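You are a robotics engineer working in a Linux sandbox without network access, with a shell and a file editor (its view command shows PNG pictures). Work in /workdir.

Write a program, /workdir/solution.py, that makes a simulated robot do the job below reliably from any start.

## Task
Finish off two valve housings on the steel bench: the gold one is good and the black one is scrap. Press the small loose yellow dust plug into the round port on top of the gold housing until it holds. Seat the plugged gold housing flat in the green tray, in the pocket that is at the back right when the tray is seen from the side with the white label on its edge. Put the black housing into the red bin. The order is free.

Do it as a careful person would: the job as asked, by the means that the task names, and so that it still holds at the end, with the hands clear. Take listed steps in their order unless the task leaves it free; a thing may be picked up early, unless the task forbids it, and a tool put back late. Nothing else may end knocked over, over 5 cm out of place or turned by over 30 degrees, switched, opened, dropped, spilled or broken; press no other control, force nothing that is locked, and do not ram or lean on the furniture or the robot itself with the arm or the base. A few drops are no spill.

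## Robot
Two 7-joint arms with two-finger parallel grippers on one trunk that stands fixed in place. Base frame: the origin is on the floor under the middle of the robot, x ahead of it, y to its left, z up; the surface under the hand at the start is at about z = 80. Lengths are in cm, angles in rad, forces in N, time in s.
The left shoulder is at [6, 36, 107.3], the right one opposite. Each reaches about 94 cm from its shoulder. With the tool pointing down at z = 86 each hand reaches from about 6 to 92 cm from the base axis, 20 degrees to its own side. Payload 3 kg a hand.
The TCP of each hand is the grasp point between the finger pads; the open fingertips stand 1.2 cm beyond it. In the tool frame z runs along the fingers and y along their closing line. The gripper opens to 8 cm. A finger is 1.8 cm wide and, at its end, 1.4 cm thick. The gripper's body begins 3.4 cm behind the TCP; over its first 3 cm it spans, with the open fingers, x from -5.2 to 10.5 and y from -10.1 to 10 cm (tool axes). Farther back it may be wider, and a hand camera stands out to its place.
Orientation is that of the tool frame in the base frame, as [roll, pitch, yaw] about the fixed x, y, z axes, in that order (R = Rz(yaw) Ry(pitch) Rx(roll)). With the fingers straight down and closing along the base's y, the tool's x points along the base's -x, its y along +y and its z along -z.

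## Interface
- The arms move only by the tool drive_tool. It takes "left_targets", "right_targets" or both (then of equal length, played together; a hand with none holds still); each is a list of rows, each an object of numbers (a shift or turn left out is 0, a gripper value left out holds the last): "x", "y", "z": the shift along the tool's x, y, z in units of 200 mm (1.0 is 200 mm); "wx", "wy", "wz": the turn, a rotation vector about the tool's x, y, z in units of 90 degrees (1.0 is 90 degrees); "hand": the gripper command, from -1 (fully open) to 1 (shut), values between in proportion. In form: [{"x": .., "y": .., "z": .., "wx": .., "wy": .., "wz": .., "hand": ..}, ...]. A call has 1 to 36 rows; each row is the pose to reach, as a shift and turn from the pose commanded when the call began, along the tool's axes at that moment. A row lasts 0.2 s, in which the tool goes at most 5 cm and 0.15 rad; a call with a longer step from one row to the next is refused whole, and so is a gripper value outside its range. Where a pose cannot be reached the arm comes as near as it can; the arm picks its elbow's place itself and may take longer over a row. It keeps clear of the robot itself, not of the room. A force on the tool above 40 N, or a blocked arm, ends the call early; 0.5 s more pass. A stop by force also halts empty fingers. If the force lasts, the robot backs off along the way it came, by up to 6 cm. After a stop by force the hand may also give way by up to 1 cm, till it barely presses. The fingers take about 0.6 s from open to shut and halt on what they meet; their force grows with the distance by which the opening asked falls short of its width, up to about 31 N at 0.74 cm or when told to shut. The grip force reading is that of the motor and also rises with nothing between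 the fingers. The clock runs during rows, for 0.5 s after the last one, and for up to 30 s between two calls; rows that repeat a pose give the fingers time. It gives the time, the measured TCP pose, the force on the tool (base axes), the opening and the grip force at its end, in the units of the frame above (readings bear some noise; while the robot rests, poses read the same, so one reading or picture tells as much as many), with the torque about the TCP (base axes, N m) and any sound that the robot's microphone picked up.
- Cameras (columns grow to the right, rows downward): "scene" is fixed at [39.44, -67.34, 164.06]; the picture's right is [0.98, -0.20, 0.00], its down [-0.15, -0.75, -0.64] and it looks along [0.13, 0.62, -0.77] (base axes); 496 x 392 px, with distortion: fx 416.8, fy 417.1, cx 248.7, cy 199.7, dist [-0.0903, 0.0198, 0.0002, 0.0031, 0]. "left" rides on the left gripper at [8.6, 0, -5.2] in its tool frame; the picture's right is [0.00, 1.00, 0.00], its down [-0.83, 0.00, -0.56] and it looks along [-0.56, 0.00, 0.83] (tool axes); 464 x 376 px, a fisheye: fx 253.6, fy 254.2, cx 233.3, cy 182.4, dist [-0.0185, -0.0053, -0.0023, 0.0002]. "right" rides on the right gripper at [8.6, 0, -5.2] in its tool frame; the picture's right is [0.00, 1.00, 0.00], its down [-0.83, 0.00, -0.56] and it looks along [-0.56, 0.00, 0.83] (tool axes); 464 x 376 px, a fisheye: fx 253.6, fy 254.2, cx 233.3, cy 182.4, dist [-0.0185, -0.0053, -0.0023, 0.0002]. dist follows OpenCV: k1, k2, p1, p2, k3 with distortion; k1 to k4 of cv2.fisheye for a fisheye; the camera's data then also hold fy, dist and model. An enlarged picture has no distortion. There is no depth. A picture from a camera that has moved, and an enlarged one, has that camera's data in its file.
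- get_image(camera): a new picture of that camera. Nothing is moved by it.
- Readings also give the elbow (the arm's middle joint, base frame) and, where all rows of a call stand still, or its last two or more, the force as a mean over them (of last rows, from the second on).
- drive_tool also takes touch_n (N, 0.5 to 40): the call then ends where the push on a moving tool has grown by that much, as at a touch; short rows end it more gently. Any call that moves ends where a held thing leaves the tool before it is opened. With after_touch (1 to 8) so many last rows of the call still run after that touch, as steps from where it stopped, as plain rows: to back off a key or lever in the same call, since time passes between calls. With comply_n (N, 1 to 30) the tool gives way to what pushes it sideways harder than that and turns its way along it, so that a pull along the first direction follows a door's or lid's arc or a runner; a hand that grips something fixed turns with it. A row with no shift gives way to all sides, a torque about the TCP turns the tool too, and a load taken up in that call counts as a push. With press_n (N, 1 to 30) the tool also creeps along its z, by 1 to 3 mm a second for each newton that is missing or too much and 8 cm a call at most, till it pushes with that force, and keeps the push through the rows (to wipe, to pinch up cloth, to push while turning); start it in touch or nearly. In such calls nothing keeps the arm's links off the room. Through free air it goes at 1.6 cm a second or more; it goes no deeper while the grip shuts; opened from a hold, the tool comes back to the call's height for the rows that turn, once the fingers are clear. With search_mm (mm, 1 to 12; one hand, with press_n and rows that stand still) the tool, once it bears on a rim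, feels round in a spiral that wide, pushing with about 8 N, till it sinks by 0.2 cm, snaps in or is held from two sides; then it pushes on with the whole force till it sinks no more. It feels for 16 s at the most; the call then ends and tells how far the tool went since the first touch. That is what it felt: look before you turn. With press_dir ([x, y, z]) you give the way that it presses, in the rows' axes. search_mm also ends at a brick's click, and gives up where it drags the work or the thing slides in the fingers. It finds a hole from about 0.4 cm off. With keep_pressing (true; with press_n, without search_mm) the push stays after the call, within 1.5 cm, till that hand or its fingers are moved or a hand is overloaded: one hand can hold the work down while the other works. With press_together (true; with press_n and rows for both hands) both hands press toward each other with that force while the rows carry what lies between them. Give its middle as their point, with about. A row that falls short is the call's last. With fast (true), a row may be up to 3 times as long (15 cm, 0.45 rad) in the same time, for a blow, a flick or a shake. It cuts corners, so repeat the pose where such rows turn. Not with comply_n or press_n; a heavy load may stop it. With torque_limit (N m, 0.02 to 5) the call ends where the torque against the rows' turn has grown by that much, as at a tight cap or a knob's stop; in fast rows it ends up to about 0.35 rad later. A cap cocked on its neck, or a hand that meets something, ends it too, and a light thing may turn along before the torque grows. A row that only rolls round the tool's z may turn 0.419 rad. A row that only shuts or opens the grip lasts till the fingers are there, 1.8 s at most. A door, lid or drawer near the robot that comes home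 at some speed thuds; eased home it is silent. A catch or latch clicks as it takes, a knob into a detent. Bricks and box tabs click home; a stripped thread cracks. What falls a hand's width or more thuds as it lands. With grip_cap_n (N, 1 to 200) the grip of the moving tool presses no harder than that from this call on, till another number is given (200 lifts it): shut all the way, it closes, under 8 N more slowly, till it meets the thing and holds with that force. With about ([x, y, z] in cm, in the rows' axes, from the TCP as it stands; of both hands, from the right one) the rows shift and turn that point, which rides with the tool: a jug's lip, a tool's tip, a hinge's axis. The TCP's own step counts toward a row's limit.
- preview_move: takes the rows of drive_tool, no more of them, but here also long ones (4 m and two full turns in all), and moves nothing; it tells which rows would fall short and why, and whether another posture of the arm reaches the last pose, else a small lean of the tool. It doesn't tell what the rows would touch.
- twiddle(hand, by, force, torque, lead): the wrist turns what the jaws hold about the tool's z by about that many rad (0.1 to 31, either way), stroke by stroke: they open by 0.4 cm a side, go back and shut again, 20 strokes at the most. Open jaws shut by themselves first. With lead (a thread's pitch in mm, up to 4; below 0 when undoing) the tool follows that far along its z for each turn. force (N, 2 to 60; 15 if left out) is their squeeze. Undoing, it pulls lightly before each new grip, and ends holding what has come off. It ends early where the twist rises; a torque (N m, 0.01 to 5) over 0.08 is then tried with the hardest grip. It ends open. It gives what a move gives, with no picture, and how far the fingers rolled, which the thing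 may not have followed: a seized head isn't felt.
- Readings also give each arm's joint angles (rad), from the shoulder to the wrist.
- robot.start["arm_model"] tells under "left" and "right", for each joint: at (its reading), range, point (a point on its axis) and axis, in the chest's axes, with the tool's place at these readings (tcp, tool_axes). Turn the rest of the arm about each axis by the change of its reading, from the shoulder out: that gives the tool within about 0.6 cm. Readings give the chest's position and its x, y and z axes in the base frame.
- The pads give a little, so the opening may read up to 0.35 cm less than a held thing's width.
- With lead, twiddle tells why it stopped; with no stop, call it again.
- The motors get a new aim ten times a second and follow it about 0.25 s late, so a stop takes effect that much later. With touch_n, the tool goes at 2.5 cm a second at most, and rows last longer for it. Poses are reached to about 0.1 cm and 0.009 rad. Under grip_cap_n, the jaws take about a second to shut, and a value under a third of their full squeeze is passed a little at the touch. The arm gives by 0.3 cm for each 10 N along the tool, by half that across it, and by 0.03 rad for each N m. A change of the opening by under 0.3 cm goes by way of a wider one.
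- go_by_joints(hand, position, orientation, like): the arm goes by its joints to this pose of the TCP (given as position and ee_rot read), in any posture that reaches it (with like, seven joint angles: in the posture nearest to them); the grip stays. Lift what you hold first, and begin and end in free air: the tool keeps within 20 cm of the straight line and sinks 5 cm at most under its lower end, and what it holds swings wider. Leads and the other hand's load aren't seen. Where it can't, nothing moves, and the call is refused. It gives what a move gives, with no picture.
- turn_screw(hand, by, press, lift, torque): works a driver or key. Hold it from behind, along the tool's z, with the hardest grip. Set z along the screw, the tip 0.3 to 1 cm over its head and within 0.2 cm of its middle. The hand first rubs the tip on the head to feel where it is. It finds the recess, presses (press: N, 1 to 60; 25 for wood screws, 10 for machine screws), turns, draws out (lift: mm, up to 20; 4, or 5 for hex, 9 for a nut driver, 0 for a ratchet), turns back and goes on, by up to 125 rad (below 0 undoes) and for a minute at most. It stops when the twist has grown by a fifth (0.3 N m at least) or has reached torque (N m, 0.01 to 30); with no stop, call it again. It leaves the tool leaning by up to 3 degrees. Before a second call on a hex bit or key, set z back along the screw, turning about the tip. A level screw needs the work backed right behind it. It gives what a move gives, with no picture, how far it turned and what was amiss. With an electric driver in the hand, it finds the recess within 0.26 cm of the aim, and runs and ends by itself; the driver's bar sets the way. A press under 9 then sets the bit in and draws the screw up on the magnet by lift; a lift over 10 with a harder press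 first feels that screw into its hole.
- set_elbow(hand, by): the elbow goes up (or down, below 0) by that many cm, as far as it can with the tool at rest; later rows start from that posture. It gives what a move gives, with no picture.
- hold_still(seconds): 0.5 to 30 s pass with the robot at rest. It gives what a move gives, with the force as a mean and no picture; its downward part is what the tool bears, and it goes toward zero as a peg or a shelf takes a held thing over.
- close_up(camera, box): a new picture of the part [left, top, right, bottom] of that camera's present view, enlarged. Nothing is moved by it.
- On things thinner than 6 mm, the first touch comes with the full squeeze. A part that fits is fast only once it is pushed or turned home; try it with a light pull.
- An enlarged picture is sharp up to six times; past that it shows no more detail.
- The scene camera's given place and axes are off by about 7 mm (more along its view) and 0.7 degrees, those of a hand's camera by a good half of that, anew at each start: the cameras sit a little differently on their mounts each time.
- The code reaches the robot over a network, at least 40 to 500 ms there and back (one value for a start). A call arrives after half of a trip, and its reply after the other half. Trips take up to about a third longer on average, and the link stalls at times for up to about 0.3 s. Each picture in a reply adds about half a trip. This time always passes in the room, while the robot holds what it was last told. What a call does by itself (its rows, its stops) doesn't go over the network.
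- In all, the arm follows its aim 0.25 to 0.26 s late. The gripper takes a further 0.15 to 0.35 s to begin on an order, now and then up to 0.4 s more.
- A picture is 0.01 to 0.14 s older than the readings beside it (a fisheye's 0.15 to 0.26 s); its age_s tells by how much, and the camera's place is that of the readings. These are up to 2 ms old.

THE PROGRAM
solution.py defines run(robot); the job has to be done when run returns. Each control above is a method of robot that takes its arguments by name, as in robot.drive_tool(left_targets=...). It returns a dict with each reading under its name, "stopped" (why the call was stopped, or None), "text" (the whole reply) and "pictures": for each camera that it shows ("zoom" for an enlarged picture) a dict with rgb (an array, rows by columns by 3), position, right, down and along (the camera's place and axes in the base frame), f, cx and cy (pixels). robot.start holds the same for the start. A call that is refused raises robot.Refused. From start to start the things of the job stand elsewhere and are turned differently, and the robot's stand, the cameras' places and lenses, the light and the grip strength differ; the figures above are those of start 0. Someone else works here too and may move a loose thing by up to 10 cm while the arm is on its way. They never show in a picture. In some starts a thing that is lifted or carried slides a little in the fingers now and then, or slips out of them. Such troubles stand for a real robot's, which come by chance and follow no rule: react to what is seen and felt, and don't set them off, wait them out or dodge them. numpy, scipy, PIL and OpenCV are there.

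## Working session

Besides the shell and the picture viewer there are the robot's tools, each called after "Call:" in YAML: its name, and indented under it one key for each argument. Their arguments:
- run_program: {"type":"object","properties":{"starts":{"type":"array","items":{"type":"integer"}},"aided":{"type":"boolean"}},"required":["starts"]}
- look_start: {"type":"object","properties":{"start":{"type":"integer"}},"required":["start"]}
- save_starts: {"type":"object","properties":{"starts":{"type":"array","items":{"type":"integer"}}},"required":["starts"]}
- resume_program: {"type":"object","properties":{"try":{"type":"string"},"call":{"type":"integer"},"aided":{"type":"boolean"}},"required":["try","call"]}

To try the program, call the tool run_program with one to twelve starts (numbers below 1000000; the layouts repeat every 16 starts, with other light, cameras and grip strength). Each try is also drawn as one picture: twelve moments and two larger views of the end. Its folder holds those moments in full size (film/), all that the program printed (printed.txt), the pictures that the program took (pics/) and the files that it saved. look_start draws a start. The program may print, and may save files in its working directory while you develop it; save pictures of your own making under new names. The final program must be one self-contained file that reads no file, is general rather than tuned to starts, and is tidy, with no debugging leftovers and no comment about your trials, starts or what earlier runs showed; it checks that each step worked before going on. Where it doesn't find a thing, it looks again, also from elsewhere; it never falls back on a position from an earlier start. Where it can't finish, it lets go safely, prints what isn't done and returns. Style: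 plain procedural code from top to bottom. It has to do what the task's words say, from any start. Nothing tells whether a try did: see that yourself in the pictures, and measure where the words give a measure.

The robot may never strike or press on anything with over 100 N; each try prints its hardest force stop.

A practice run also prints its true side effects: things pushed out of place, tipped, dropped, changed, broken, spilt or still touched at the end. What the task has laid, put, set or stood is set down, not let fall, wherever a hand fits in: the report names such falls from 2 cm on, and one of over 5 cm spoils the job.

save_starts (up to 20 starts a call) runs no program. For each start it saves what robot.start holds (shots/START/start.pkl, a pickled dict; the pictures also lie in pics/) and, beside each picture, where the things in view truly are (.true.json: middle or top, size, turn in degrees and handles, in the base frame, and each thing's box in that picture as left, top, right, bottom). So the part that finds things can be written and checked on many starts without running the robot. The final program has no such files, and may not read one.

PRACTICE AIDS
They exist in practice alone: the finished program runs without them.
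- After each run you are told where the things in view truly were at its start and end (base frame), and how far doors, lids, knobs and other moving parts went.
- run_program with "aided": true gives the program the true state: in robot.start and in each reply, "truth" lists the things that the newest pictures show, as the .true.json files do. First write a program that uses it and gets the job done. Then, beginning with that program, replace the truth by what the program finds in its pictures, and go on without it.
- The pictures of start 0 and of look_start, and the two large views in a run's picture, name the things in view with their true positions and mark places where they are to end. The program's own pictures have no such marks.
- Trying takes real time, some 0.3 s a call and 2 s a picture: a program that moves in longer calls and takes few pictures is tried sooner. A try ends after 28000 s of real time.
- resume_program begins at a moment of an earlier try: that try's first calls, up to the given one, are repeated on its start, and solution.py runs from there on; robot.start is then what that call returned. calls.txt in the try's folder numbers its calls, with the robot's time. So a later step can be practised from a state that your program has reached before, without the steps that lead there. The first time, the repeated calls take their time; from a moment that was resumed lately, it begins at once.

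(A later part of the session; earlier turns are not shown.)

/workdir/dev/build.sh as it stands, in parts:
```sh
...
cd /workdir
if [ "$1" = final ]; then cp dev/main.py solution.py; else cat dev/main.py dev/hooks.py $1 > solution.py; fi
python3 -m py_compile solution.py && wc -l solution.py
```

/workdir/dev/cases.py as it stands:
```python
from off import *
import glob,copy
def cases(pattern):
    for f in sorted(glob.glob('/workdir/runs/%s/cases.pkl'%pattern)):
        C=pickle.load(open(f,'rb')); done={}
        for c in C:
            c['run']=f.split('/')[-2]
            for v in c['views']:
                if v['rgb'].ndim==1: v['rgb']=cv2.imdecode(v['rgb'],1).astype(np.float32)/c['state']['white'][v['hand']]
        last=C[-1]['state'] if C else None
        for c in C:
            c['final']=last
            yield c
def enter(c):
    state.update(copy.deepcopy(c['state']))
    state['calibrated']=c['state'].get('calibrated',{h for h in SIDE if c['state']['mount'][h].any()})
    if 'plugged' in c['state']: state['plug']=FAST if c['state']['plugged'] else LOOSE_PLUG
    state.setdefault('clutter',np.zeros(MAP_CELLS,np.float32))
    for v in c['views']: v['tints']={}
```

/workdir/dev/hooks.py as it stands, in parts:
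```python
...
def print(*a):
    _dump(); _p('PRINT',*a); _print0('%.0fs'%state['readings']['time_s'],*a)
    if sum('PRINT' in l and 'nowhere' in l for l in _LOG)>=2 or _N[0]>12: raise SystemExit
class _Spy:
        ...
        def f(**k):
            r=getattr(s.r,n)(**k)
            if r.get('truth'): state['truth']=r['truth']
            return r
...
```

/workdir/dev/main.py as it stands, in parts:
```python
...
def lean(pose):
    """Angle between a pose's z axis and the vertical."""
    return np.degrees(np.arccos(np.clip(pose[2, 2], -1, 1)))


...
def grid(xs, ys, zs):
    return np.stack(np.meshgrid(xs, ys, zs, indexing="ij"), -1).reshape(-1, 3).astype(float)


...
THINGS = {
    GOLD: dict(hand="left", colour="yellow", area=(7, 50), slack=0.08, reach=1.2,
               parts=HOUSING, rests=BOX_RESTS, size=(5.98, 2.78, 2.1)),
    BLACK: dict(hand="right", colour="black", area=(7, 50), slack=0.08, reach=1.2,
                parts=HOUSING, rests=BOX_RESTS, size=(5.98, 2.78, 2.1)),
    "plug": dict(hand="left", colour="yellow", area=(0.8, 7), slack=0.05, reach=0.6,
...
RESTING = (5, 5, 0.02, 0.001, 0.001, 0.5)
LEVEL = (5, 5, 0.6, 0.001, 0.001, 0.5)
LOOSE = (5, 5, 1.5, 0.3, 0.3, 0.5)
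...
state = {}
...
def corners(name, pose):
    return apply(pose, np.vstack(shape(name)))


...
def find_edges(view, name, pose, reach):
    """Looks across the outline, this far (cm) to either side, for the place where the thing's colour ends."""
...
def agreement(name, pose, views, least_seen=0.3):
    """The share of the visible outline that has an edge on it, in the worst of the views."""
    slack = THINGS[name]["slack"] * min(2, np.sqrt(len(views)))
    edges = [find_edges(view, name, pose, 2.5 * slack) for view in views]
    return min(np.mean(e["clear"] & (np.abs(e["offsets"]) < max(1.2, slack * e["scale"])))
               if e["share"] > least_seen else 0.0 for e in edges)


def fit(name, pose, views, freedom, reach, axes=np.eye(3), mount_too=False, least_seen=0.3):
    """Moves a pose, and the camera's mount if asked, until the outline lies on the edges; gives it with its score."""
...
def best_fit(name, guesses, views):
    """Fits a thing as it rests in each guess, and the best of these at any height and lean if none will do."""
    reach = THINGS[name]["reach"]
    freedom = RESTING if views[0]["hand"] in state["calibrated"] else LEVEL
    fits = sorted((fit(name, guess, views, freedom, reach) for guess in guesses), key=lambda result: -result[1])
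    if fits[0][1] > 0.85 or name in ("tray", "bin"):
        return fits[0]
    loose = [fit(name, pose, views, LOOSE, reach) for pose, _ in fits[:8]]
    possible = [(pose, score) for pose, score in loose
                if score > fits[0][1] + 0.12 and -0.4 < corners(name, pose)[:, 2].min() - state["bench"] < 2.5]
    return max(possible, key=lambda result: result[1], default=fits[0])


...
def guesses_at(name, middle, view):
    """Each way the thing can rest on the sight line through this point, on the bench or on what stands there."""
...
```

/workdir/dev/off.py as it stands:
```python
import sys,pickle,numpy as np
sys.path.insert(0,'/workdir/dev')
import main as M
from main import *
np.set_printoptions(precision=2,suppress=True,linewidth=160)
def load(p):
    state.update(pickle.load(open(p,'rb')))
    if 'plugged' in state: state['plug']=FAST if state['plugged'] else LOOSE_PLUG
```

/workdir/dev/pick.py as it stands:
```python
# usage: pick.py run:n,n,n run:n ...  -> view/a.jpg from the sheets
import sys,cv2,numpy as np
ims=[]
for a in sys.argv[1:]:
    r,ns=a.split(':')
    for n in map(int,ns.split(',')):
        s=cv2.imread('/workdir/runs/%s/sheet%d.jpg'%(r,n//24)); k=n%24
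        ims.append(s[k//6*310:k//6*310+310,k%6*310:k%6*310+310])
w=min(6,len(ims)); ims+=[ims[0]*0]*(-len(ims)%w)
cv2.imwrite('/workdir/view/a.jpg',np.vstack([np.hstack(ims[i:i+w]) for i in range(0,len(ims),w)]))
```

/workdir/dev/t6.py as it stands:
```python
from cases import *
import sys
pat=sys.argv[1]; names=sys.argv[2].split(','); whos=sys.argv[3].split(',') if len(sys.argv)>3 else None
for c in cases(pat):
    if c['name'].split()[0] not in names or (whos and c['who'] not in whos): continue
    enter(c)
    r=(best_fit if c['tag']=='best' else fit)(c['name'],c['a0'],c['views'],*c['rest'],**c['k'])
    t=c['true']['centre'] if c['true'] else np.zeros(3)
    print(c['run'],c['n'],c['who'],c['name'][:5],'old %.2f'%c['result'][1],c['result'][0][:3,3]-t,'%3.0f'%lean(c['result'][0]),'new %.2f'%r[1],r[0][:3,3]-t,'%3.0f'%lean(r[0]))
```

```bash
cd /workdir; for s in 11 14; do echo == $s; grep -v "^ *[0-9]*   [lr] " runs/020_start$s/log.txt | cut -c1-150 | head -62; done; python3 dev/pick.py 020_start15:54,55,56,58,60,62,65,66
```

```text
== 11
    5 #0 spot bin [53.38 -33.06 85.37][100 0 0] S0.99 err[0.7 0.1 -0.8] T(100.0,0)  
    5 #1 spot tray [76.39 15.51 80.56][88 0 0] S0.90 err[0.2 0.5 -0.2] T(-92.0,0)  
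    5 #2 spot gold [59.03 12.1 80.76][16 0 0] S1.00 err[0.2 0.5 -0.3] T(-164.0,0)  
    5 #3 spot black [62.02 1.26 79.5][111 0 0] S1.00 err[0.8 0.4 -1.6] T(-70.0,0)  
    5 #4 spot plug [54.18 23.49 80.84][10 0 0] S1.00 err[0.2 0.5 -0.2] T(-90.0,0)  
   20 #5 spot black [62.03 1.24 79.54][111 0 0] S1.00 err[0.8 0.3 -1.6] T(-70.0,0)  
   26 #6 calibrate black [62.07 1.74 80.31][111 0 0] S1.00 err[0.9 0.8 -0.8] T(-70.0,0)  
   26 #7 calibrate black [61.55 1.63 80.02][110 0 0] S1.00 err[0.4 0.7 -1.1] T(-70.0,0) mount [0.08 -0.5 -0.18 -0.04 0.54 0.35] 
   31 #8 calibrate black [61.61 1.26 79.97][110 0 0] S0.97 err[0.4 0.4 -1.1] T(-70.0,0)  
   31 #9 calibrate black [61.25 1.31 80.09][110 0 0] S1.00 err[0 0.4 -1] T(-70.0,0) mount [0.23 -0.81 -0.46 -0.13 0.06 0.3] 
   37 #10 calibrate black [61.02 0.63 80.15][110 0 0] S0.95 err[-0.2 -0.3 -1] T(-70.0,0)  
   37 #11 calibrate black [61.3 0.88 81.35][111 0 0] S0.96 err[0.1 0 0.3] T(-70.0,0) mount [-0.13 -0.22 -1.52 -0.27 0.07 -0.16] 
   42 #12 calibrate black [61.1 0.91 81.1][111 0 0] S0.70 err[-0.1 0 0] T(-70.0,0)  
   42 #13 calibrate black [61.27 0.91 81.1][110 0 0] S0.96 err[0.1 0 0] T(-70.0,0) mount [-0.13 -0.18 -1.28 0.19 0.1 0.24] 
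   50 #14 spot bin [52.63 -33.18 86.28][99 0 0] S1.00 err[-0.1 0 0.1] T(100.0,0)  
   60 #15 confirm black [61.27 0.91 81.1][110 0 0] S0.00 err[7.2 -5.2 0] T(-79.0,0)  
   60 PRINT Could not put the black housing into the bin this time: the black housing is no longer where it was seen
   68 #16 spot black [54.2 6.1 81.09][100 0 0] S0.94 err[0.1 0 0] T(-79.0,0)  
   74 #17 measure black [54.21 6.09 81.06][100 0 0] S0.92 err[0.1 0 0] T(-79.0,0)  
   78 #18 spot bin [52.63 -33.19 86.28][99 0 0] S1.00 err[-0.1 0 0.1] T(100.0,0)  
   88 #19 confirm black [54.19 6.13 81.11][100 0 0] S0.99 err[0.1 0 0] T(-79.0,0)  
   94 #20 confirm black [54.19 6.13 81.14][100 0 0] S0.97 err[0.1 0 0] T(-79.0,0)  
  109 #21 confirm bin [52.43 -32.98 86.29][99 0 0] S0.86 err[-0.3 0.2 0.1] T(100.0,0)  
  130 #22 confirm bin [52.71 -33.18 86.33][99 0 0] S1.00 err[0 0 0.1] T(100.0,0)  
  140 #23 spot gold [59.03 12.06 80.73][16 0 0] S1.00 err[0.2 0.5 -0.4] T(-164.0,0)  
  145 #24 calibrate gold [59.27 11.72 80.87][16 0 0] S1.00 err[0.5 0.1 -0.2] T(-164.0,0)  
  145 #25 calibrate gold [58.75 11.59 81.01][16 0 0] S1.00 err[0 0 -0.1] T(-164.0,0) mount [-0.32 -0.14 -0.33 0.05 -0.21 0.02] 
  150 #26 calibrate gold [58.85 11.65 80.98][16 0 0] S1.00 err[0.1 0.1 -0.1] T(-164.0,0)  
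  150 #27 calibrate gold [58.75 11.78 81.2][16 0 0] S1.00 err[0 0.2 0.1] T(-164.0,0) mount [-0.2 -0.09 -0.54 0.02 -0.13 0.01] 
  156 #28 calibrate gold [58.85 11.72 81.26][16 0 0] S1.00 err[0.1 0.1 0.2] T(-164.0,0)  
  156 #29 calibrate gold [58.78 11.73 81.01][16 0 0] S1.00 err[0 0.1 -0.1] T(-164.0,0) mount [-0.28 -0.24 -0.32 -0.13 -0.08 0.11] 
  160 #30 calibrate gold [58.81 11.72 81.09][16 0 0] S1.00 err[0 0.1 0] T(-164.0,0)  
  160 #31 calibrate gold [58.78 11.72 81.05][16 0 0] S1.00 err[0 0.1 -0.1] T(-164.0,0) mount [-0.29 -0.21 -0.35 -0.09 -0.09 0.09] 
  169 #32 spot plug [53.97 23.17 81.02][6 0 0] S1.00 err[0 0.2 0] T(-90.0,0)  
  174 #33 measure plug [53.94 23.14 81.05][7 0 0] S0.90 err[-0.1 0.1 0.1] T(-90.0,0)  
  180 #34 confirm plug [53.97 23.1 81.04][5 0 0] S0.94 err[0 0.1 0] T(-90.0,0)  
  186 #35 confirm plug [53.96 23.07 81.04][4 0 0] S0.85 err[0 0.1 0] T(-90.0,0)  
  198 #36 confirm gold [58.75 11.7 81.09][-164 0 0] S1.00 err[0 0.1 0] T(-164.0,0)  
  198 #37 measure_load plug [59.88 12.2 84.87][-4 0 1] S1.00 err[0 0.1 0] T(-97.0,0)  inhand [0 -0.05 1.18][113 0 -179]
  205 #38 confirm gold [58.8 11.71 81.09][-164 0 0] S1.00 err[-0.1 0.1 0] T(-164.0,0)  
  208 #39 plug_holds gold [58.78 11.69 81.72][-163 0 1] S1.00 err[0 0.1 0] T(-164.0,0)  
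  222 #40 spot tray [76.21 15.15 80.8][88 0 0] S0.90 err[0 0.1 0] T(-92.0,0)  
  222 #41 spot gold [58.86 11.77 81.04][16 0 0] S1.00 err[0 0.2 -0.1] T(-164.0,0)  
  230 #42 measure gold [58.83 11.76 81.08][16 0 0] S0.75 err[-0.1 0.2 0] T(-164.0,0)  
  230 #43 measure gold [58.82 11.75 81.08][-164 0 0] S1.00 err[-0.1 0.2 0] T(-164.0,0)  
  241 #44 confirm gold [58.84 11.68 81.06][-164 0 0] S1.00 err[-0.1 0.1 0] T(-164.0,0)  
  247 #45 confirm gold [58.82 11.68 81.08][-164 0 0] S0.99 err[-0.1 0.1 0] T(-164.0,0)  
  260 #46 confirm tray [76.16 15.17 80.77][-92 0 0] S1.00 err[0 0.2 0] T(-92.0,0)  
  260 #47 measure_load gold [79.55 10.47 83.94][87 4 0] S0.87 err[-0.1 0.2 0] T(88.0,0)  inhand [0.14 -0.07 1.12][1 3 -179]
  269 #48 confirm tray [76.12 15.17 80.76][-92 0 0] S1.00 err[-0.1 0.2 0] T(-92.0,0)  
  269 #49 measure_load gold [79.54 10.34 83.63][88 -3 0] S0.87 err[-0.1 0.1 0] T(89.0,3)  inhand [0.13 -0.11 1.26][1 6 -180]
  286 #50 spot tray [76.19 15.12 80.8][88 0 0] S0.91 err[0 0.1 0] T(-92.0,0)  
  286 #51 spot gold [79.67 10.28 81.86][88 0 0] S0.99 err[0.1 0.1 0] T(89.0,0)  
  298 #52 measure gold [79.61 10.28 81.89][88 0 0] S1.00 err[0 0.1 0] T(89.0,0)  
  304 LOOK fast -> fast
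  309 PRINT The job is done.
  309 REAL 208 CPU 27
== 14
    4 #0 spot bin [51.77 -26.26 86.46][-118 0 0] S1.00 err[-0.6 -0.1 0.3] T(-119.0,0)  
    4 #1 spot tray [76.21 15.52 81.02][88 0 0] S0.90 err[0 0.5 0.2] T(-92.0,0)  
    4 #2 spot gold [50.82 4.74 81.34][20 0 0] S1.00 err[0 0.4 0.2] T(19.0,0)  
    4 #3 spot black [59.11 -2.53 80.92][22 0 0] S1.00 err[-0.9 0.2 -0.2] T(-159.0,0)  
    4 #4 spot plug [53.96 23.49 81.24][9 0 0] S0.97 err[0 0.5 0.2] T(-90.0,0)  
   13 #5 spot black [59.11 -2.54 80.93][22 0 0] S1.00 err[-0.9 0.2 -0.2] T(-159.0,0)  
   16 #6 calibrate black [59.93 -2.93 80.86][22 0 0] S0.77 err[-0.1 -0.2 -0.2] T(-159.0,0)  
   16 #7 calibrate black [60.4 -2.15 80.92][21 0 0] S1.00 err[0.4 0.6 -0.2] T(-159.0,0) mount [0.16 0.73 0.53 -0.13 0.26 0.87] 
   20 #8 calibrate black [60.52 -2.67 81][22 0 0] S1.00 err[0.5 0 -0.1] T(-159.0,0)  
   20 #9 calibrate black [59.96 -2.63 80.88][21 0 0] S0.99 err[0 0.1 -0.2] T(-159.0,0) mount [0.29 0.18 0.29 -0.25 -0.43 0.93] 
   25 #10 calibrate black [59.8 -2.72 81][21 0 0] S0.92 err[-0.2 0 -0.1] T(-159.0,0)  
   25 #11 calibrate black [59.91 -2.74 81.16][22 0 0] S0.92 err[-0.1 0 0.1] T(-159.0,0) mount [0.16 0.12 0.1 -0.56 -0.35 0.65] 
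   29 #12 calibrate black [59.86 -2.74 81.13][22 0 0] S0.99 err[-0.1 0 0] T(-159.0,0)  
   29 #13 calibrate black [59.91 -2.73 81.04][21 0 0] S0.92 err[-0.1 0 -0.1] T(-159.0,0) mount [0.15 0.1 0.21 -0.46 -0.33 0.77] 
   36 #14 spot bin [52.26 -26.21 86.22][-119 0 0] S1.00 err[-0.1 0 0] T(-119.0,0)  
   43 #15 confirm black [59.94 -2.71 80.98][21 0 0] S1.00 err[-0.1 0 -0.1] T(-159.0,0)  
   47 #16 confirm black [59.96 -2.69 81.01][21 0 0] S0.99 err[0 0 -0.1] T(-159.0,0)  
   58 #17 confirm bin [52.45 -26.09 86.22][-119 0 0] S0.93 err[0 0.1 0] T(-119.0,0)  
   75 #18 confirm bin [52.28 -26.23 86.26][-119 0 0] S1.00 err[-0.1 0 0.1] T(-119.0,0)  
   82 #19 spot gold [50.78 4.74 81.3][20 0 0] S1.00 err[0 0.4 0.2] T(19.0,0)  
   86 #20 calibrate gold [51.08 4.5 81.29][20 0 0] S1.00 err[0.3 0.2 0.2] T(19.0,0)  
   86 #21 calibrate gold [50.78 4.35 81.43][20 0 0] S1.00 err[0 0 0.3] T(19.0,0) mount [-0.24 -0.02 -0.15 -0.1 -0.24 0.04] 
   90 #22 calibrate gold [50.71 4.36 81.38][19 0 0] S1.00 err[-0.1 0.1 0.3] T(19.0,0)  
   90 #23 calibrate gold [50.71 4.29 81.38][19 0 0] S1.00 err[-0.1 0 0.3] T(19.0,0) mount [-0.32 0.02 -0.12 0.02 -0.24 0.25] 
   95 #24 calibrate gold [50.8 4.15 81.46][19 0 0] S1.00 err[0 -0.1 0.4] T(19.0,0)  
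   95 #25 calibrate gold [50.75 4.2 81.27][20 0 0] S1.00 err[-0.1 -0.1 0.2] T(19.0,0) mount [-0.4 -0.04 0.05 0.02 -0.2 -0.1] 
   99 #26 calibrate gold [50.62 4.16 81.29][20 0 0] S1.00 err[-0.2 -0.1 0.2] T(19.0,0)  
   99 #27 calibrate gold [50.72 4.21 81.05][19 0 0] S1.00 err[-0.1 -0.1 0] T(19.0,0) mount [-0.39 -0.24 0.23 -0.19 -0.33 0.34] 
  106 #28 spot plug [54.02 22.9 81.03][2 0 0] S0.95 err[0 -0.1 0] T(-90.0,0)  
  110 #29 measure plug [53.93 22.87 80.99][-2 0 0] S0.43 err[-0.1 -0.1 0] T(-90.0,0)  
  110 #30 measure plug [53.94 22.86 80.97][-4 0 0] S0.42 err[-0.1 -0.1 0] T(-90.0,0)  
  114 #31 measure plug [53.95 22.91 81.03][5 0 0] S0.67 err[0 -0.1 0] T(-90.0,0)  
  114 #32 measure plug [53.95 22.91 81.03][8 0 0] S0.67 err[0 -0.1 0] T(-90.0,0)  
  120 #33 measure plug [53.94 22.88 81][0 0 0] S0.47 err[-0.1 -0.1 0] T(-90.0,0)  
  120 #34 measure plug [53.97 22.86 81.41][3 1 -178] S0.76 err[0 -0.1 0.4] T(-90.0,0)  
  155 #35 confirm plug [53.92 22.82 81.5][-12 1 -178] S0.44 err[-0.1 -0.2 0.5] T(-90.0,0)  
  155 PRINT Could not press the plug into the gold housing this time: the plug is no longer where it was seen
  162 #36 spot gold [50.74 4.21 81.05][19 0 0] S1.00 err[-0.1 -0.1 0] T(19.0,0)  
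  166 #37 measure gold [50.73 4.2 81.05][19 0 0] S1.00 err[-0.1 -0.1 -0.1] T(19.0,0)  
  170 #38 spot plug [54 22.88 81.03][3 0 0] S1.00 err[0 -0.1 0] T(-90.0,0)  
  173 #39 measure plug [53.93 22.88 80.97][3 0 0] S0.54 err[-0.1 -0.1 0] T(-90.0,0)  
  173 #40 measure plug [53.94 22.87 80.95][-3 0 0] S0.57 err[-0.1 -0.1 -0.1] T(-90.0,0)  
  178 #41 measure plug [53.93 22.92 81.02][9 0 0] S0.51 err[-0.1 -0.1 0] T(-90.0,0)  
  178 #42 measure plug [53.94 22.92 81.02][14 0 0] S0.58 err[-0.1 -0.1 0] T(-90.0,0)  
  184 #43 measure plug [53.93 22.86 81][3 0 0] S0.54 err[-0.1 -0.1 0] T(-90.0,0)  
  184 #44 measure plug [53.96 22.85 81.4][-11 0 -178] S0.80 err[0 -0.2 0.4] T(-90.0,0)  
  218 #45 confirm plug [53.93 23.04 81.24][-40 0 -178] S0.21 err[-0.1 0 0.2] T(-90.0,0)  
  218 PRINT Could not press the plug into the gold housing this time: the plug is no longer where it was seen
  225 #46 spot gold [50.78 4.22 81.05][19 0 0] S1.00 err[0 -0.1 0] T(19.0,0)  
  230 #47 measure gold [50.75 4.21 81.05][19 0 0] S1.00 err[-0.1 -0.1 -0.1] T(19.0,0)  
  233 #48 spot plug [54.02 22.88 81.03][4 0 0] S0.97 err[0 -0.1 0] T(-90.0,0)  
  237 #49 measure plug [53.93 22.87 80.97][8 0 0] S0.46 err[-0.1 -0.1 0] T(-90.0,0)  
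  237 #50 measure plug [53.97 22.86 81.34][65 0 178] S0.68 err[0 -0.1 0.3] T(-90.0,0)  
  242 #51 measure plug [53.94 22.93 81.02][6 0 0] S0.36 err[-0.1 -0.1 0] T(-90.0,0)  
  242 #52 measure plug [53.94 22.93 81.01][6 0 0] S0.36 err[-0.1 -0.1 0] T(-90.0,0)  
  249 #53 measure plug [53.93 22.9 80.97][3 0 0] S0.46 err[-0.1 -0.1 0] T(-90.0,0)  
  249 #54 measure plug [53.98 22.86 81.33][32 -1 -178] S0.75 err[0 -0.1 0.3] T(-90.0,0)  
  284 #55 confirm plug [53.94 22.92 81.17][92 -1 -178] S0.24 err[-0.1 -0.1 0.2] T(-90.0,0)  
  284 PRINT Could not press the plug into the gold housing this time: the plug is no longer where it was seen
  291 #56 spot gold [50.75 4.22 81.05][19 0 0] S1.00 err[-0.1 -0.1 -0.1] T(19.0,0)  
  295 #57 measure gold [50.73 4.21 81.04][19 0 0] S1.00 err[-0.1 -0.1 -0.1] T(19.0,0)  
  298 #58 spot plug [54.03 22.9 81.03][3 0 0] S1.00 err[0 -0.1 0] T(-90.0,0)  
```

View /workdir/view/a.jpg

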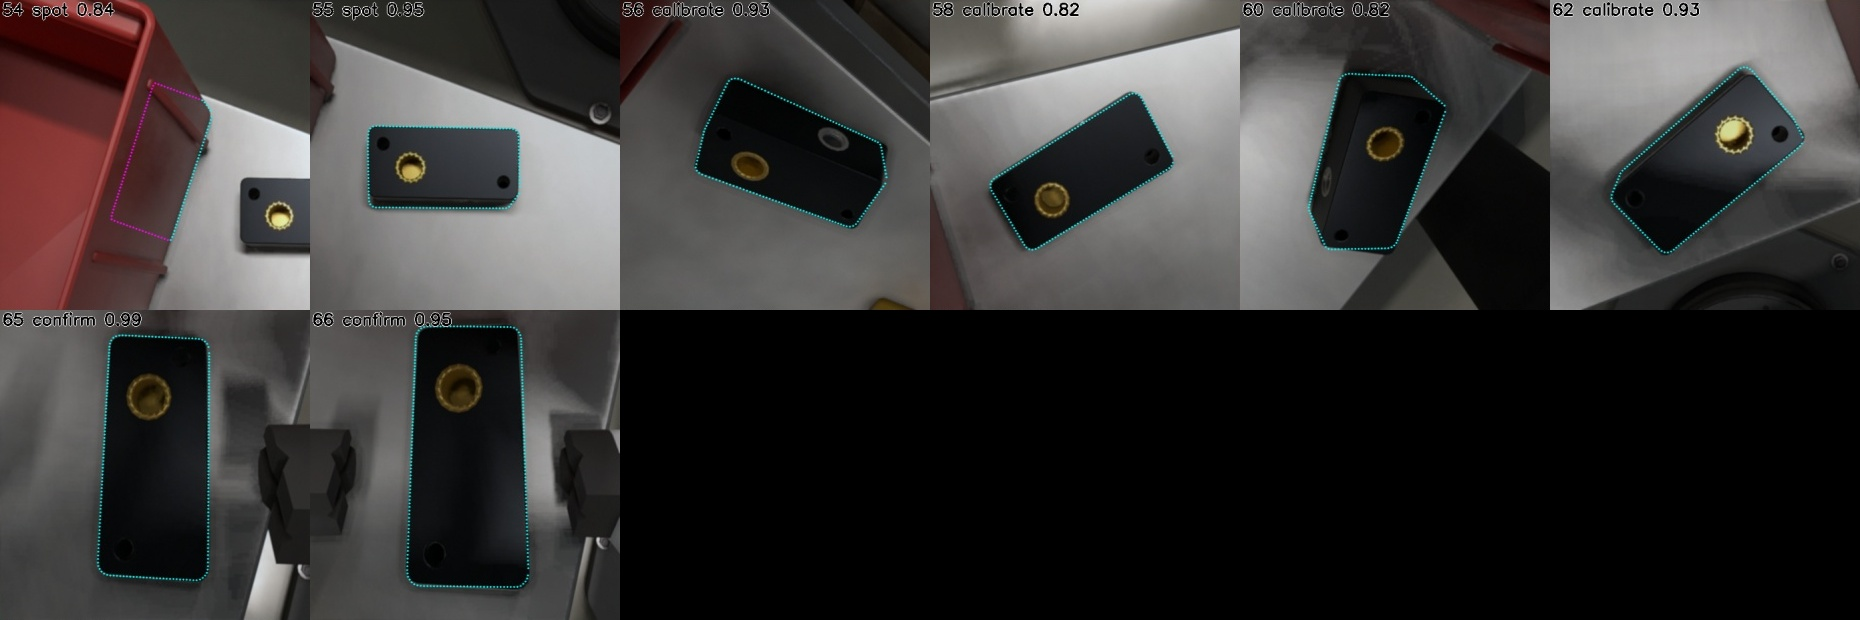

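```bash
cd /workdir; cp dev/main.py dev/main_v2b.py; python3 - <<'E'
import re
p='dev/main.py'; s=open(p).read()
def rep(a,b):
    global s
    assert s.count(a)==1,(s.count(a),a)
    s=s.replace(a,b)
rep('''    """The share of the visible outline that has an edge on it, in the worst of the views."""
    slack = THINGS[name]["slack"] * min(2, np.sqrt(len(views)))
    edges = [find_edges(view, name, pose, 2.5 * slack) for view in views]
    return min(np.mean(e["clear"] & (np.abs(e["offsets"]) < max(1.2, slack * e["scale"])))
               if e["share"] > least_seen else 0.0 for e in edges)
''','''    """The share of the visible outline that has an edge on it, in the worst view; views may disagree a little."""
    slack, play, scores = THINGS[name]["slack"], 0.15 * (len(views) > 1), []
    nudges = grid(*[np.linspace(-play, play, 11)] * 2, [0])[:, :2]
    for view in views:
        edges = find_edges(view, name, pose, 2.5 * slack + play)
        misses = np.abs(edges["offsets"] - edges["scale"] * nudges @ edges["normals"].T)
        good = edges["clear"] & (misses < max(1.2, slack * edges["scale"]))
        scores.append(good.mean(axis=1).max() if edges["share"] > least_seen else 0.0)
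    return min(scores)


def in_sight(view, name, pose):
    """The share of a thing's outline that can be made out in this view."""
    return find_edges(view, name, pose, 0)["share"]
''')
rep('''    reach = THINGS[name]["reach"]
    freedom = RESTING if views[0]["hand"] in state["calibrated"] else LEVEL
    fits = sorted((fit(name, guess, views, freedom, reach) for guess in guesses), key=lambda result: -result[1])
    if fits[0][1] > 0.85 or name in ("tray", "bin"):
        return fits[0]
    loose = [fit(name, pose, views, LOOSE, reach) for pose, _ in fits[:8]]
    possible = [(pose, score) for pose, score in loose
                if score > fits[0][1] + 0.12 and -0.4 < corners(name, pose)[:, 2].min() - state["bench"] < 2.5]
''','''    reach, calibrated = THINGS[name]["reach"], views[0]["hand"] in state["calibrated"]
    fits = sorted((fit(name, guess, views, RESTING if calibrated else LEVEL, reach) for guess in guesses),
                  key=lambda result: -result[1])
    if fits[0][1] > 0.82 or not calibrated or name in ("tray", "bin"):
        return fits[0]
    loose = [fit(name, pose, views, LOOSE, reach) for pose, _ in fits[:8]]
    possible = [(pose, score) for pose, score in loose if score > max(0.75, fits[0][1] + 0.15)
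                and -0.4 < corners(name, pose)[:, 2].min() - state["bench"] < 2.5]
''')
open(p,'w').write(s)
E
python3 dev/t6.py '020_start1[24]' plug measure | cut -c1-150 | head -70
```

```text
020_start12 46 measure plug old 0.82 [-0.04 -0.09  0.06]   0 new 0.82 [-0.04 -0.09  0.06]   0
020_start12 52 measure plug old 0.93 [-0.03 -0.05  0.05]  94 new 0.93 [-0.03 -0.05  0.05]  94
020_start12 60 measure plug old 0.64 [-0.09 -0.13  0.05]  94 new 0.91 [-0.09 -0.13  0.05]  94
020_start12 61 measure plug old 0.64 [-0.09 -0.13  0.05]  94 new 0.91 [-0.09 -0.13  0.05]  94
020_start12 62 measure plug old 0.91 [-0.14 -0.2   0.55]  90 new 0.89 [-0.08 -0.16  0.04]  94
020_start12 70 measure plug old 0.59 [-0.02 -0.03  0.04]  94 new 0.91 [-0.02 -0.03  0.04]  94
020_start12 71 measure plug old 0.59 [-0.02 -0.03  0.04]  94 new 0.91 [-0.02 -0.03  0.04]  94
020_start12 72 measure plug old 0.89 [-0.08 -0.08  0.39]  91 new 0.95 [-0.04 -0.06  0.04]  94
020_start14 29 measure plug old 0.43 [-0.07 -0.13 -0.01]   0 new 0.95 [-0.07 -0.13 -0.01]   0
020_start14 30 measure plug old 0.42 [-0.06 -0.14 -0.03]   0 new 0.95 [-0.07 -0.13 -0.01]   0
020_start14 31 measure plug old 0.67 [-0.05 -0.09  0.03]   0 new 1.00 [-0.05 -0.09  0.03]   0
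020_start14 32 measure plug old 0.67 [-0.05 -0.09  0.03]   0 new 1.00 [-0.05 -0.09  0.03]   0
020_start14 33 measure plug old 0.47 [-0.06 -0.12  0.  ]   0 new 0.94 [-0.06 -0.12  0.  ]   0
020_start14 34 measure plug old 0.76 [-0.03 -0.14  0.41] 178 new 0.97 [-0.06 -0.13 -0.01]   0
020_start14 39 measure plug old 0.54 [-0.07 -0.12 -0.03]   0 new 0.97 [-0.07 -0.12 -0.03]   0
020_start14 40 measure plug old 0.57 [-0.06 -0.13 -0.05]   0 new 0.98 [-0.07 -0.12 -0.03]   0
020_start14 41 measure plug old 0.51 [-0.07 -0.08  0.02]   0 new 1.00 [-0.07 -0.08  0.02]   0
020_start14 42 measure plug old 0.58 [-0.06 -0.08  0.02]   0 new 1.00 [-0.06 -0.08  0.02]   0
020_start14 43 measure plug old 0.54 [-0.07 -0.14  0.  ]   0 new 0.97 [-0.07 -0.14  0.  ]   0
020_start14 44 measure plug old 0.80 [-0.04 -0.15  0.4 ] 178 new 0.97 [-0.07 -0.14 -0.01]   0
020_start14 49 measure plug old 0.46 [-0.07 -0.13 -0.03]   0 new 0.94 [-0.07 -0.13 -0.03]   0
020_start14 50 measure plug old 0.68 [-0.03 -0.14  0.34] 178 new 0.96 [-0.07 -0.13 -0.03]   0
020_start14 51 measure plug old 0.36 [-0.06 -0.07  0.02]   0 new 0.97 [-0.06 -0.07  0.02]   0
020_start14 52 measure plug old 0.36 [-0.06 -0.07  0.01]   0 new 1.00 [-0.06 -0.07  0.02]   0
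020_start14 53 measure plug old 0.46 [-0.07 -0.1  -0.03]   0 new 0.97 [-0.07 -0.1  -0.03]   0
020_start14 54 measure plug old 0.75 [-0.02 -0.14  0.33] 178 new 1.00 [-0.06 -0.12 -0.06]   0
020_start14 59 measure plug old 0.39 [-0.07 -0.14 -0.01]   0 new 0.96 [-0.07 -0.14 -0.01]   0
020_start14 60 measure plug old 0.40 [-0.07 -0.13 -0.01]   0 new 0.95 [-0.06 -0.15 -0.03]   0
020_start14 61 measure plug old 0.28 [-0.09 -0.11  0.03]   0 new 0.97 [-0.09 -0.11  0.03]   0
020_start14 62 measure plug old 0.57 [-0.    0.01 -0.18] 137 new 1.00 [-0.09 -0.11  0.03]   0
020_start14 63 measure plug old 0.50 [-0.05 -0.13  0.01]   0 new 1.00 [-0.05 -0.13  0.01]   0
020_start14 64 measure plug old 0.80 [-0.03 -0.14  0.42] 178 new 0.97 [-0.05 -0.13  0.01]   0
020_start14 69 measure plug old 0.47 [-0.07 -0.12 -0.03]   0 new 0.96 [-0.07 -0.12 -0.03]   0
020_start14 70 measure plug old 0.69 [-0.03 -0.12  0.36] 178 new 0.96 [-0.06 -0.13 -0.04]   0
020_start14 76 measure plug old 0.80 [-0.05 -0.07 -0.03]  92 new 0.95 [-0.07 -0.06 -0.02]  94
020_start14 77 measure plug old 0.80 [-0.05 -0.07 -0.04]  92 new 0.96 [-0.05 -0.07 -0.04]  92
020_start14 83 measure plug old 0.67 [-0.12 -0.15  0.  ]  94 new 0.96 [-0.12 -0.15  0.  ]  94
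020_start14 84 measure plug old 0.67 [-0.11 -0.17 -0.02]  94 new 0.96 [-0.12 -0.15  0.01]  94
020_start14 85 measure plug old 0.96 [-0.09 -0.1   0.03]  94 new 1.00 [-0.09 -0.1   0.03]  94
020_start14 93 measure plug old 0.48 [-0.04 -0.22 -0.08]  93 new 0.92 [-0.08 -0.17 -0.01]  94
020_start14 94 measure plug old 0.47 [-0.04 -0.23 -0.1 ]  93 new 0.92 [-0.08 -0.17 -0.01]  94
020_start14 95 measure plug old 0.65 [-0.04 -0.13  0.03]  94 new 1.00 [-0.04 -0.13  0.03]  94
020_start14 96 measure plug old 0.65 [-0.04 -0.13  0.03]  94 new 1.00 [-0.04 -0.13  0.02]  94
020_start14 97 measure plug old 0.53 [-0.05 -0.16 -0.03]  93 new 0.98 [-0.07 -0.14  0.  ]  94
020_start14 98 measure plug old 0.71 [-0.04 -0.16 -0.02]  94 new 1.00 [-0.07 -0.14  0.01]  94
020_start14 106 measure plug old 0.49 [-0.09 -0.18 -0.1 ]  93 new 0.94 [-0.13 -0.13 -0.02]  94
020_start14 107 measure plug old 0.49 [-0.09 -0.18 -0.1 ]  93 new 0.94 [-0.13 -0.13 -0.02]  94
020_start14 108 measure plug old 0.76 [-0.11 -0.11  0.04]  94 new 0.99 [-0.11 -0.11  0.04]  94
020_start14 109 measure plug old 0.76 [-0.11 -0.11  0.03]  94 new 0.99 [-0.11 -0.11  0.03]  94
020_start14 117 measure plug old 0.76 [-0.07 -0.09 -0.01]  94 new 1.00 [-0.07 -0.09 -0.01]  94
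020_start14 118 measure plug old 0.78 [-0.06 -0.1  -0.03]  94 new 1.00 [-0.07 -0.08 -0.01]  94
020_start14 126 measure plug old 0.73 [-0.06 -0.11 -0.03]  94 new 1.00 [-0.06 -0.11 -0.03]  94
020_start14 127 measure plug old 0.82 [-0.04 -0.12 -0.06]  94 new 1.00 [-0.06 -0.11 -0.03]  94
020_start14 135 measure plug old 0.67 [-0.06 -0.18  0.01]  94 new 0.98 [-0.06 -0.18  0.01]  94
020_start14 136 measure plug old 0.65 [-0.05 -0.2  -0.02]  94 new 0.98 [-0.06 -0.18  0.01]  94
020_start14 137 measure plug old 0.50 [-0.07 -0.14  0.04]  94 new 1.00 [-0.07 -0.14  0.04]  94
020_start14 138 measure plug old 0.50 [-0.06 -0.14  0.03]  94 new 1.00 [-0.06 -0.14  0.03]  94
020_start14 139 measure plug old 0.82 [-0.04 -0.15 -0.02]  93 new 0.99 [-0.05 -0.14  0.  ]  94
020_start14 147 measure plug old 0.46 [-0.06 -0.2  -0.13]  93 new 0.94 [-0.12 -0.14 -0.03]  94
020_start14 148 measure plug old 0.45 [-0.07 -0.2  -0.13]  93 new 0.94 [-0.12 -0.14 -0.02]  94
020_start14 149 measure plug old 0.42 [-0.1  -0.1   0.03]  94 new 1.00 [-0.1  -0.1   0.03]  94
020_start14 150 measure plug old 0.43 [-0.1  -0.09  0.01]  94 new 1.00 [-0.1  -0.09  0.01]  94
020_start14 151 measure plug old 0.82 [-0.06 -0.14 -0.06]  93 new 0.98 [-0.09 -0.11 -0.01]  94
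020_start14 159 measure plug old 0.55 [-0.03 -0.11 -0.  ]  94 new 0.96 [-0.03 -0.11 -0.  ]  94
020_start14 160 measure plug old 0.59 [-0.02 -0.13 -0.03]  94 new 0.96 [-0.02 -0.13 -0.03]  94
020_start14 161 measure plug old 0.46 [-0.03 -0.06  0.04]  94 new 0.99 [-0.03 -0.06  0.04]  94
020_start14 162 measure plug old 0.46 [-0.03 -0.06  0.04]  94 new 0.99 [-0.03 -0.06  0.04]  94
020_start14 163 measure plug old 0.88 [-0.   -0.08  0.01]  94 new 1.00 [-0.   -0.08  0.01]  94
```

```bash
cd /workdir; cat > dev/t8.py <<'E'
from cases import *
import sys,time
seen=set()
for c in cases(sys.argv[1]):
    if c['name']!='plug' or c['who']!='measure': continue
    key=(c['run'],id(c['views'][1]))
    if key in seen: continue
    seen.add(key)
    enter(c); V=c['views']; t0=time.time()
    G=guesses_at('plug',c['a0'][0][:3,3],V[0])
    F=sorted([fit('plug',g,V,RESTING,0.6) for g in G],key=lambda r:-r[1])
    b=F[0]; w=[f for f in F if f[0][:3,2]@b[0][:3,2]<0.85]
    print(c['run'][4:],c['n'],'T',c['true']['tilt'],'best %.2f %3.0f'%(b[1],lean(b[0])),'wrong %.2f %3.0f ang %3.0f'%(w[0][1],lean(w[0][0]),np.degrees(np.arccos(w[0][0][:3,2]@b[0][:3,2]))),'%.1fs'%(time.time()-t0))
E
cd dev; python3 t8.py '0[12][890]_*' | awk '{printf "%s | ", $0; if(NR%2==0) print ""}' | head -40
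```

```text
start0 29 T 0 best 0.93   0 wrong 0.19  94 ang  94 0.6s | start1 70 T 0 best 0.91   0 wrong 0.50 180 ang 180 0.5s | 
start2 33 T 0 best 0.93   0 wrong 0.22  94 ang  94 0.5s | start3 31 T 0 best 0.94   0 wrong 0.51 180 ang 180 0.5s | 
start4 33 T 0 best 0.95   0 wrong 0.23  94 ang  94 0.6s | start5 33 T 0 best 0.95   0 wrong 0.24  94 ang  94 0.6s | 
start6 29 T 0 best 0.96   0 wrong 0.22  94 ang  94 0.5s | start7 63 T 0 best 0.94   0 wrong 0.20  94 ang  94 0.5s | 
start7 70 T 93 best 0.96  94 wrong 0.44  94 ang 163 0.5s | start7 76 T 93 best 0.96  94 wrong 0.45  94 ang 163 0.5s | 
start8 35 T 0 best 0.96   0 wrong 0.49 180 ang 180 0.5s | start10 29 T 0 best 0.89   0 wrong 0.22  94 ang  94 0.5s | 
start11 33 T 0 best 0.88   0 wrong 0.25  94 ang  94 0.6s | start12 46 T 0 best 0.80   0 wrong 0.19  94 ang  94 0.6s | 
start12 52 T 93 best 0.95  94 wrong 0.47  94 ang 163 0.6s | start12 60 T 93 best 0.91  94 wrong 0.47  94 ang 163 0.6s | 
start12 62 T 93 best 0.89  94 wrong 0.48  94 ang 163 0.6s | start12 70 T 93 best 0.91  94 wrong 0.44  94 ang 164 0.6s | 
start12 72 T 93 best 0.95  94 wrong 0.46  94 ang 163 0.6s | start13 33 T 0 best 0.91   0 wrong 0.52 180 ang 180 0.6s | 
start14 29 T 0 best 0.95   0 wrong 0.38 180 ang 180 0.6s | start14 31 T 0 best 1.00   0 wrong 0.73 180 ang 180 0.6s | 
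start14 33 T 0 best 0.97   0 wrong 0.37 180 ang 180 0.6s | start14 39 T 0 best 0.98   0 wrong 0.55 180 ang 180 0.6s | 
start14 41 T 0 best 0.97   0 wrong 0.76 180 ang 180 0.6s | start14 43 T 0 best 0.97   0 wrong 0.37 180 ang 180 0.6s | 
start14 49 T 0 best 0.96   0 wrong 0.53 180 ang 180 0.6s | start14 51 T 0 best 1.00   0 wrong 0.78 180 ang 180 0.6s | 
start14 53 T 0 best 0.97   0 wrong 0.65 180 ang 180 0.6s | start14 59 T 0 best 0.94   0 wrong 0.36 180 ang 180 0.6s | 
start14 61 T 0 best 1.00   0 wrong 0.75 180 ang 180 0.6s | start14 63 T 0 best 0.97   0 wrong 0.37 180 ang 180 0.6s | 
start14 69 T 0 best 0.95   0 wrong 0.49 180 ang 180 0.6s | start14 76 T 93 best 0.95  94 wrong 0.36  94 ang 163 0.6s | 
start14 83 T 93 best 0.96  94 wrong 0.49  94 ang 164 0.6s | start14 85 T 93 best 1.00  94 wrong 0.45  94 ang 163 0.6s | 
start14 93 T 93 best 0.92  94 wrong 0.49  94 ang 164 0.6s | start14 95 T 93 best 1.00  94 wrong 0.46  94 ang 162 0.6s | 
start14 97 T 93 best 1.00  94 wrong 0.46  94 ang 165 0.6s | start14 106 T 93 best 0.94  94 wrong 0.46  94 ang 165 0.6s | 
start14 108 T 93 best 0.99  94 wrong 0.47  94 ang 162 0.6s | start14 117 T 93 best 1.00  94 wrong 0.49  94 ang 164 0.6s | 
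start14 126 T 93 best 1.00  94 wrong 0.47  94 ang 164 0.6s | start14 135 T 93 best 0.98  94 wrong 0.50  94 ang 164 0.6s | 
start14 137 T 93 best 1.00  94 wrong 0.46  94 ang 163 0.6s | start14 139 T 93 best 0.99  94 wrong 0.47  94 ang 165 0.6s | 
start14 147 T 93 best 0.94  94 wrong 0.49  94 ang 165 0.6s | start14 149 T 93 best 1.00  94 wrong 0.48  94 ang 162 0.6s | 
start14 151 T 93 best 0.98  94 wrong 0.46  94 ang 165 0.6s | start14 159 T 93 best 0.96  94 wrong 0.50  94 ang 165 0.6s | 
start14 161 T 93 best 0.99  94 wrong 0.46  94 ang 162 0.6s | start14 163 T 93 best 1.00  94 wrong 0.46  94 ang 165 0.6s | 
start15 81 T 0 best 0.82   0 wrong 0.41 180 ang 180 0.6s | start9 29 T 0 best 0.96   0 wrong 0.23  94 ang  94 0.6s | 
```

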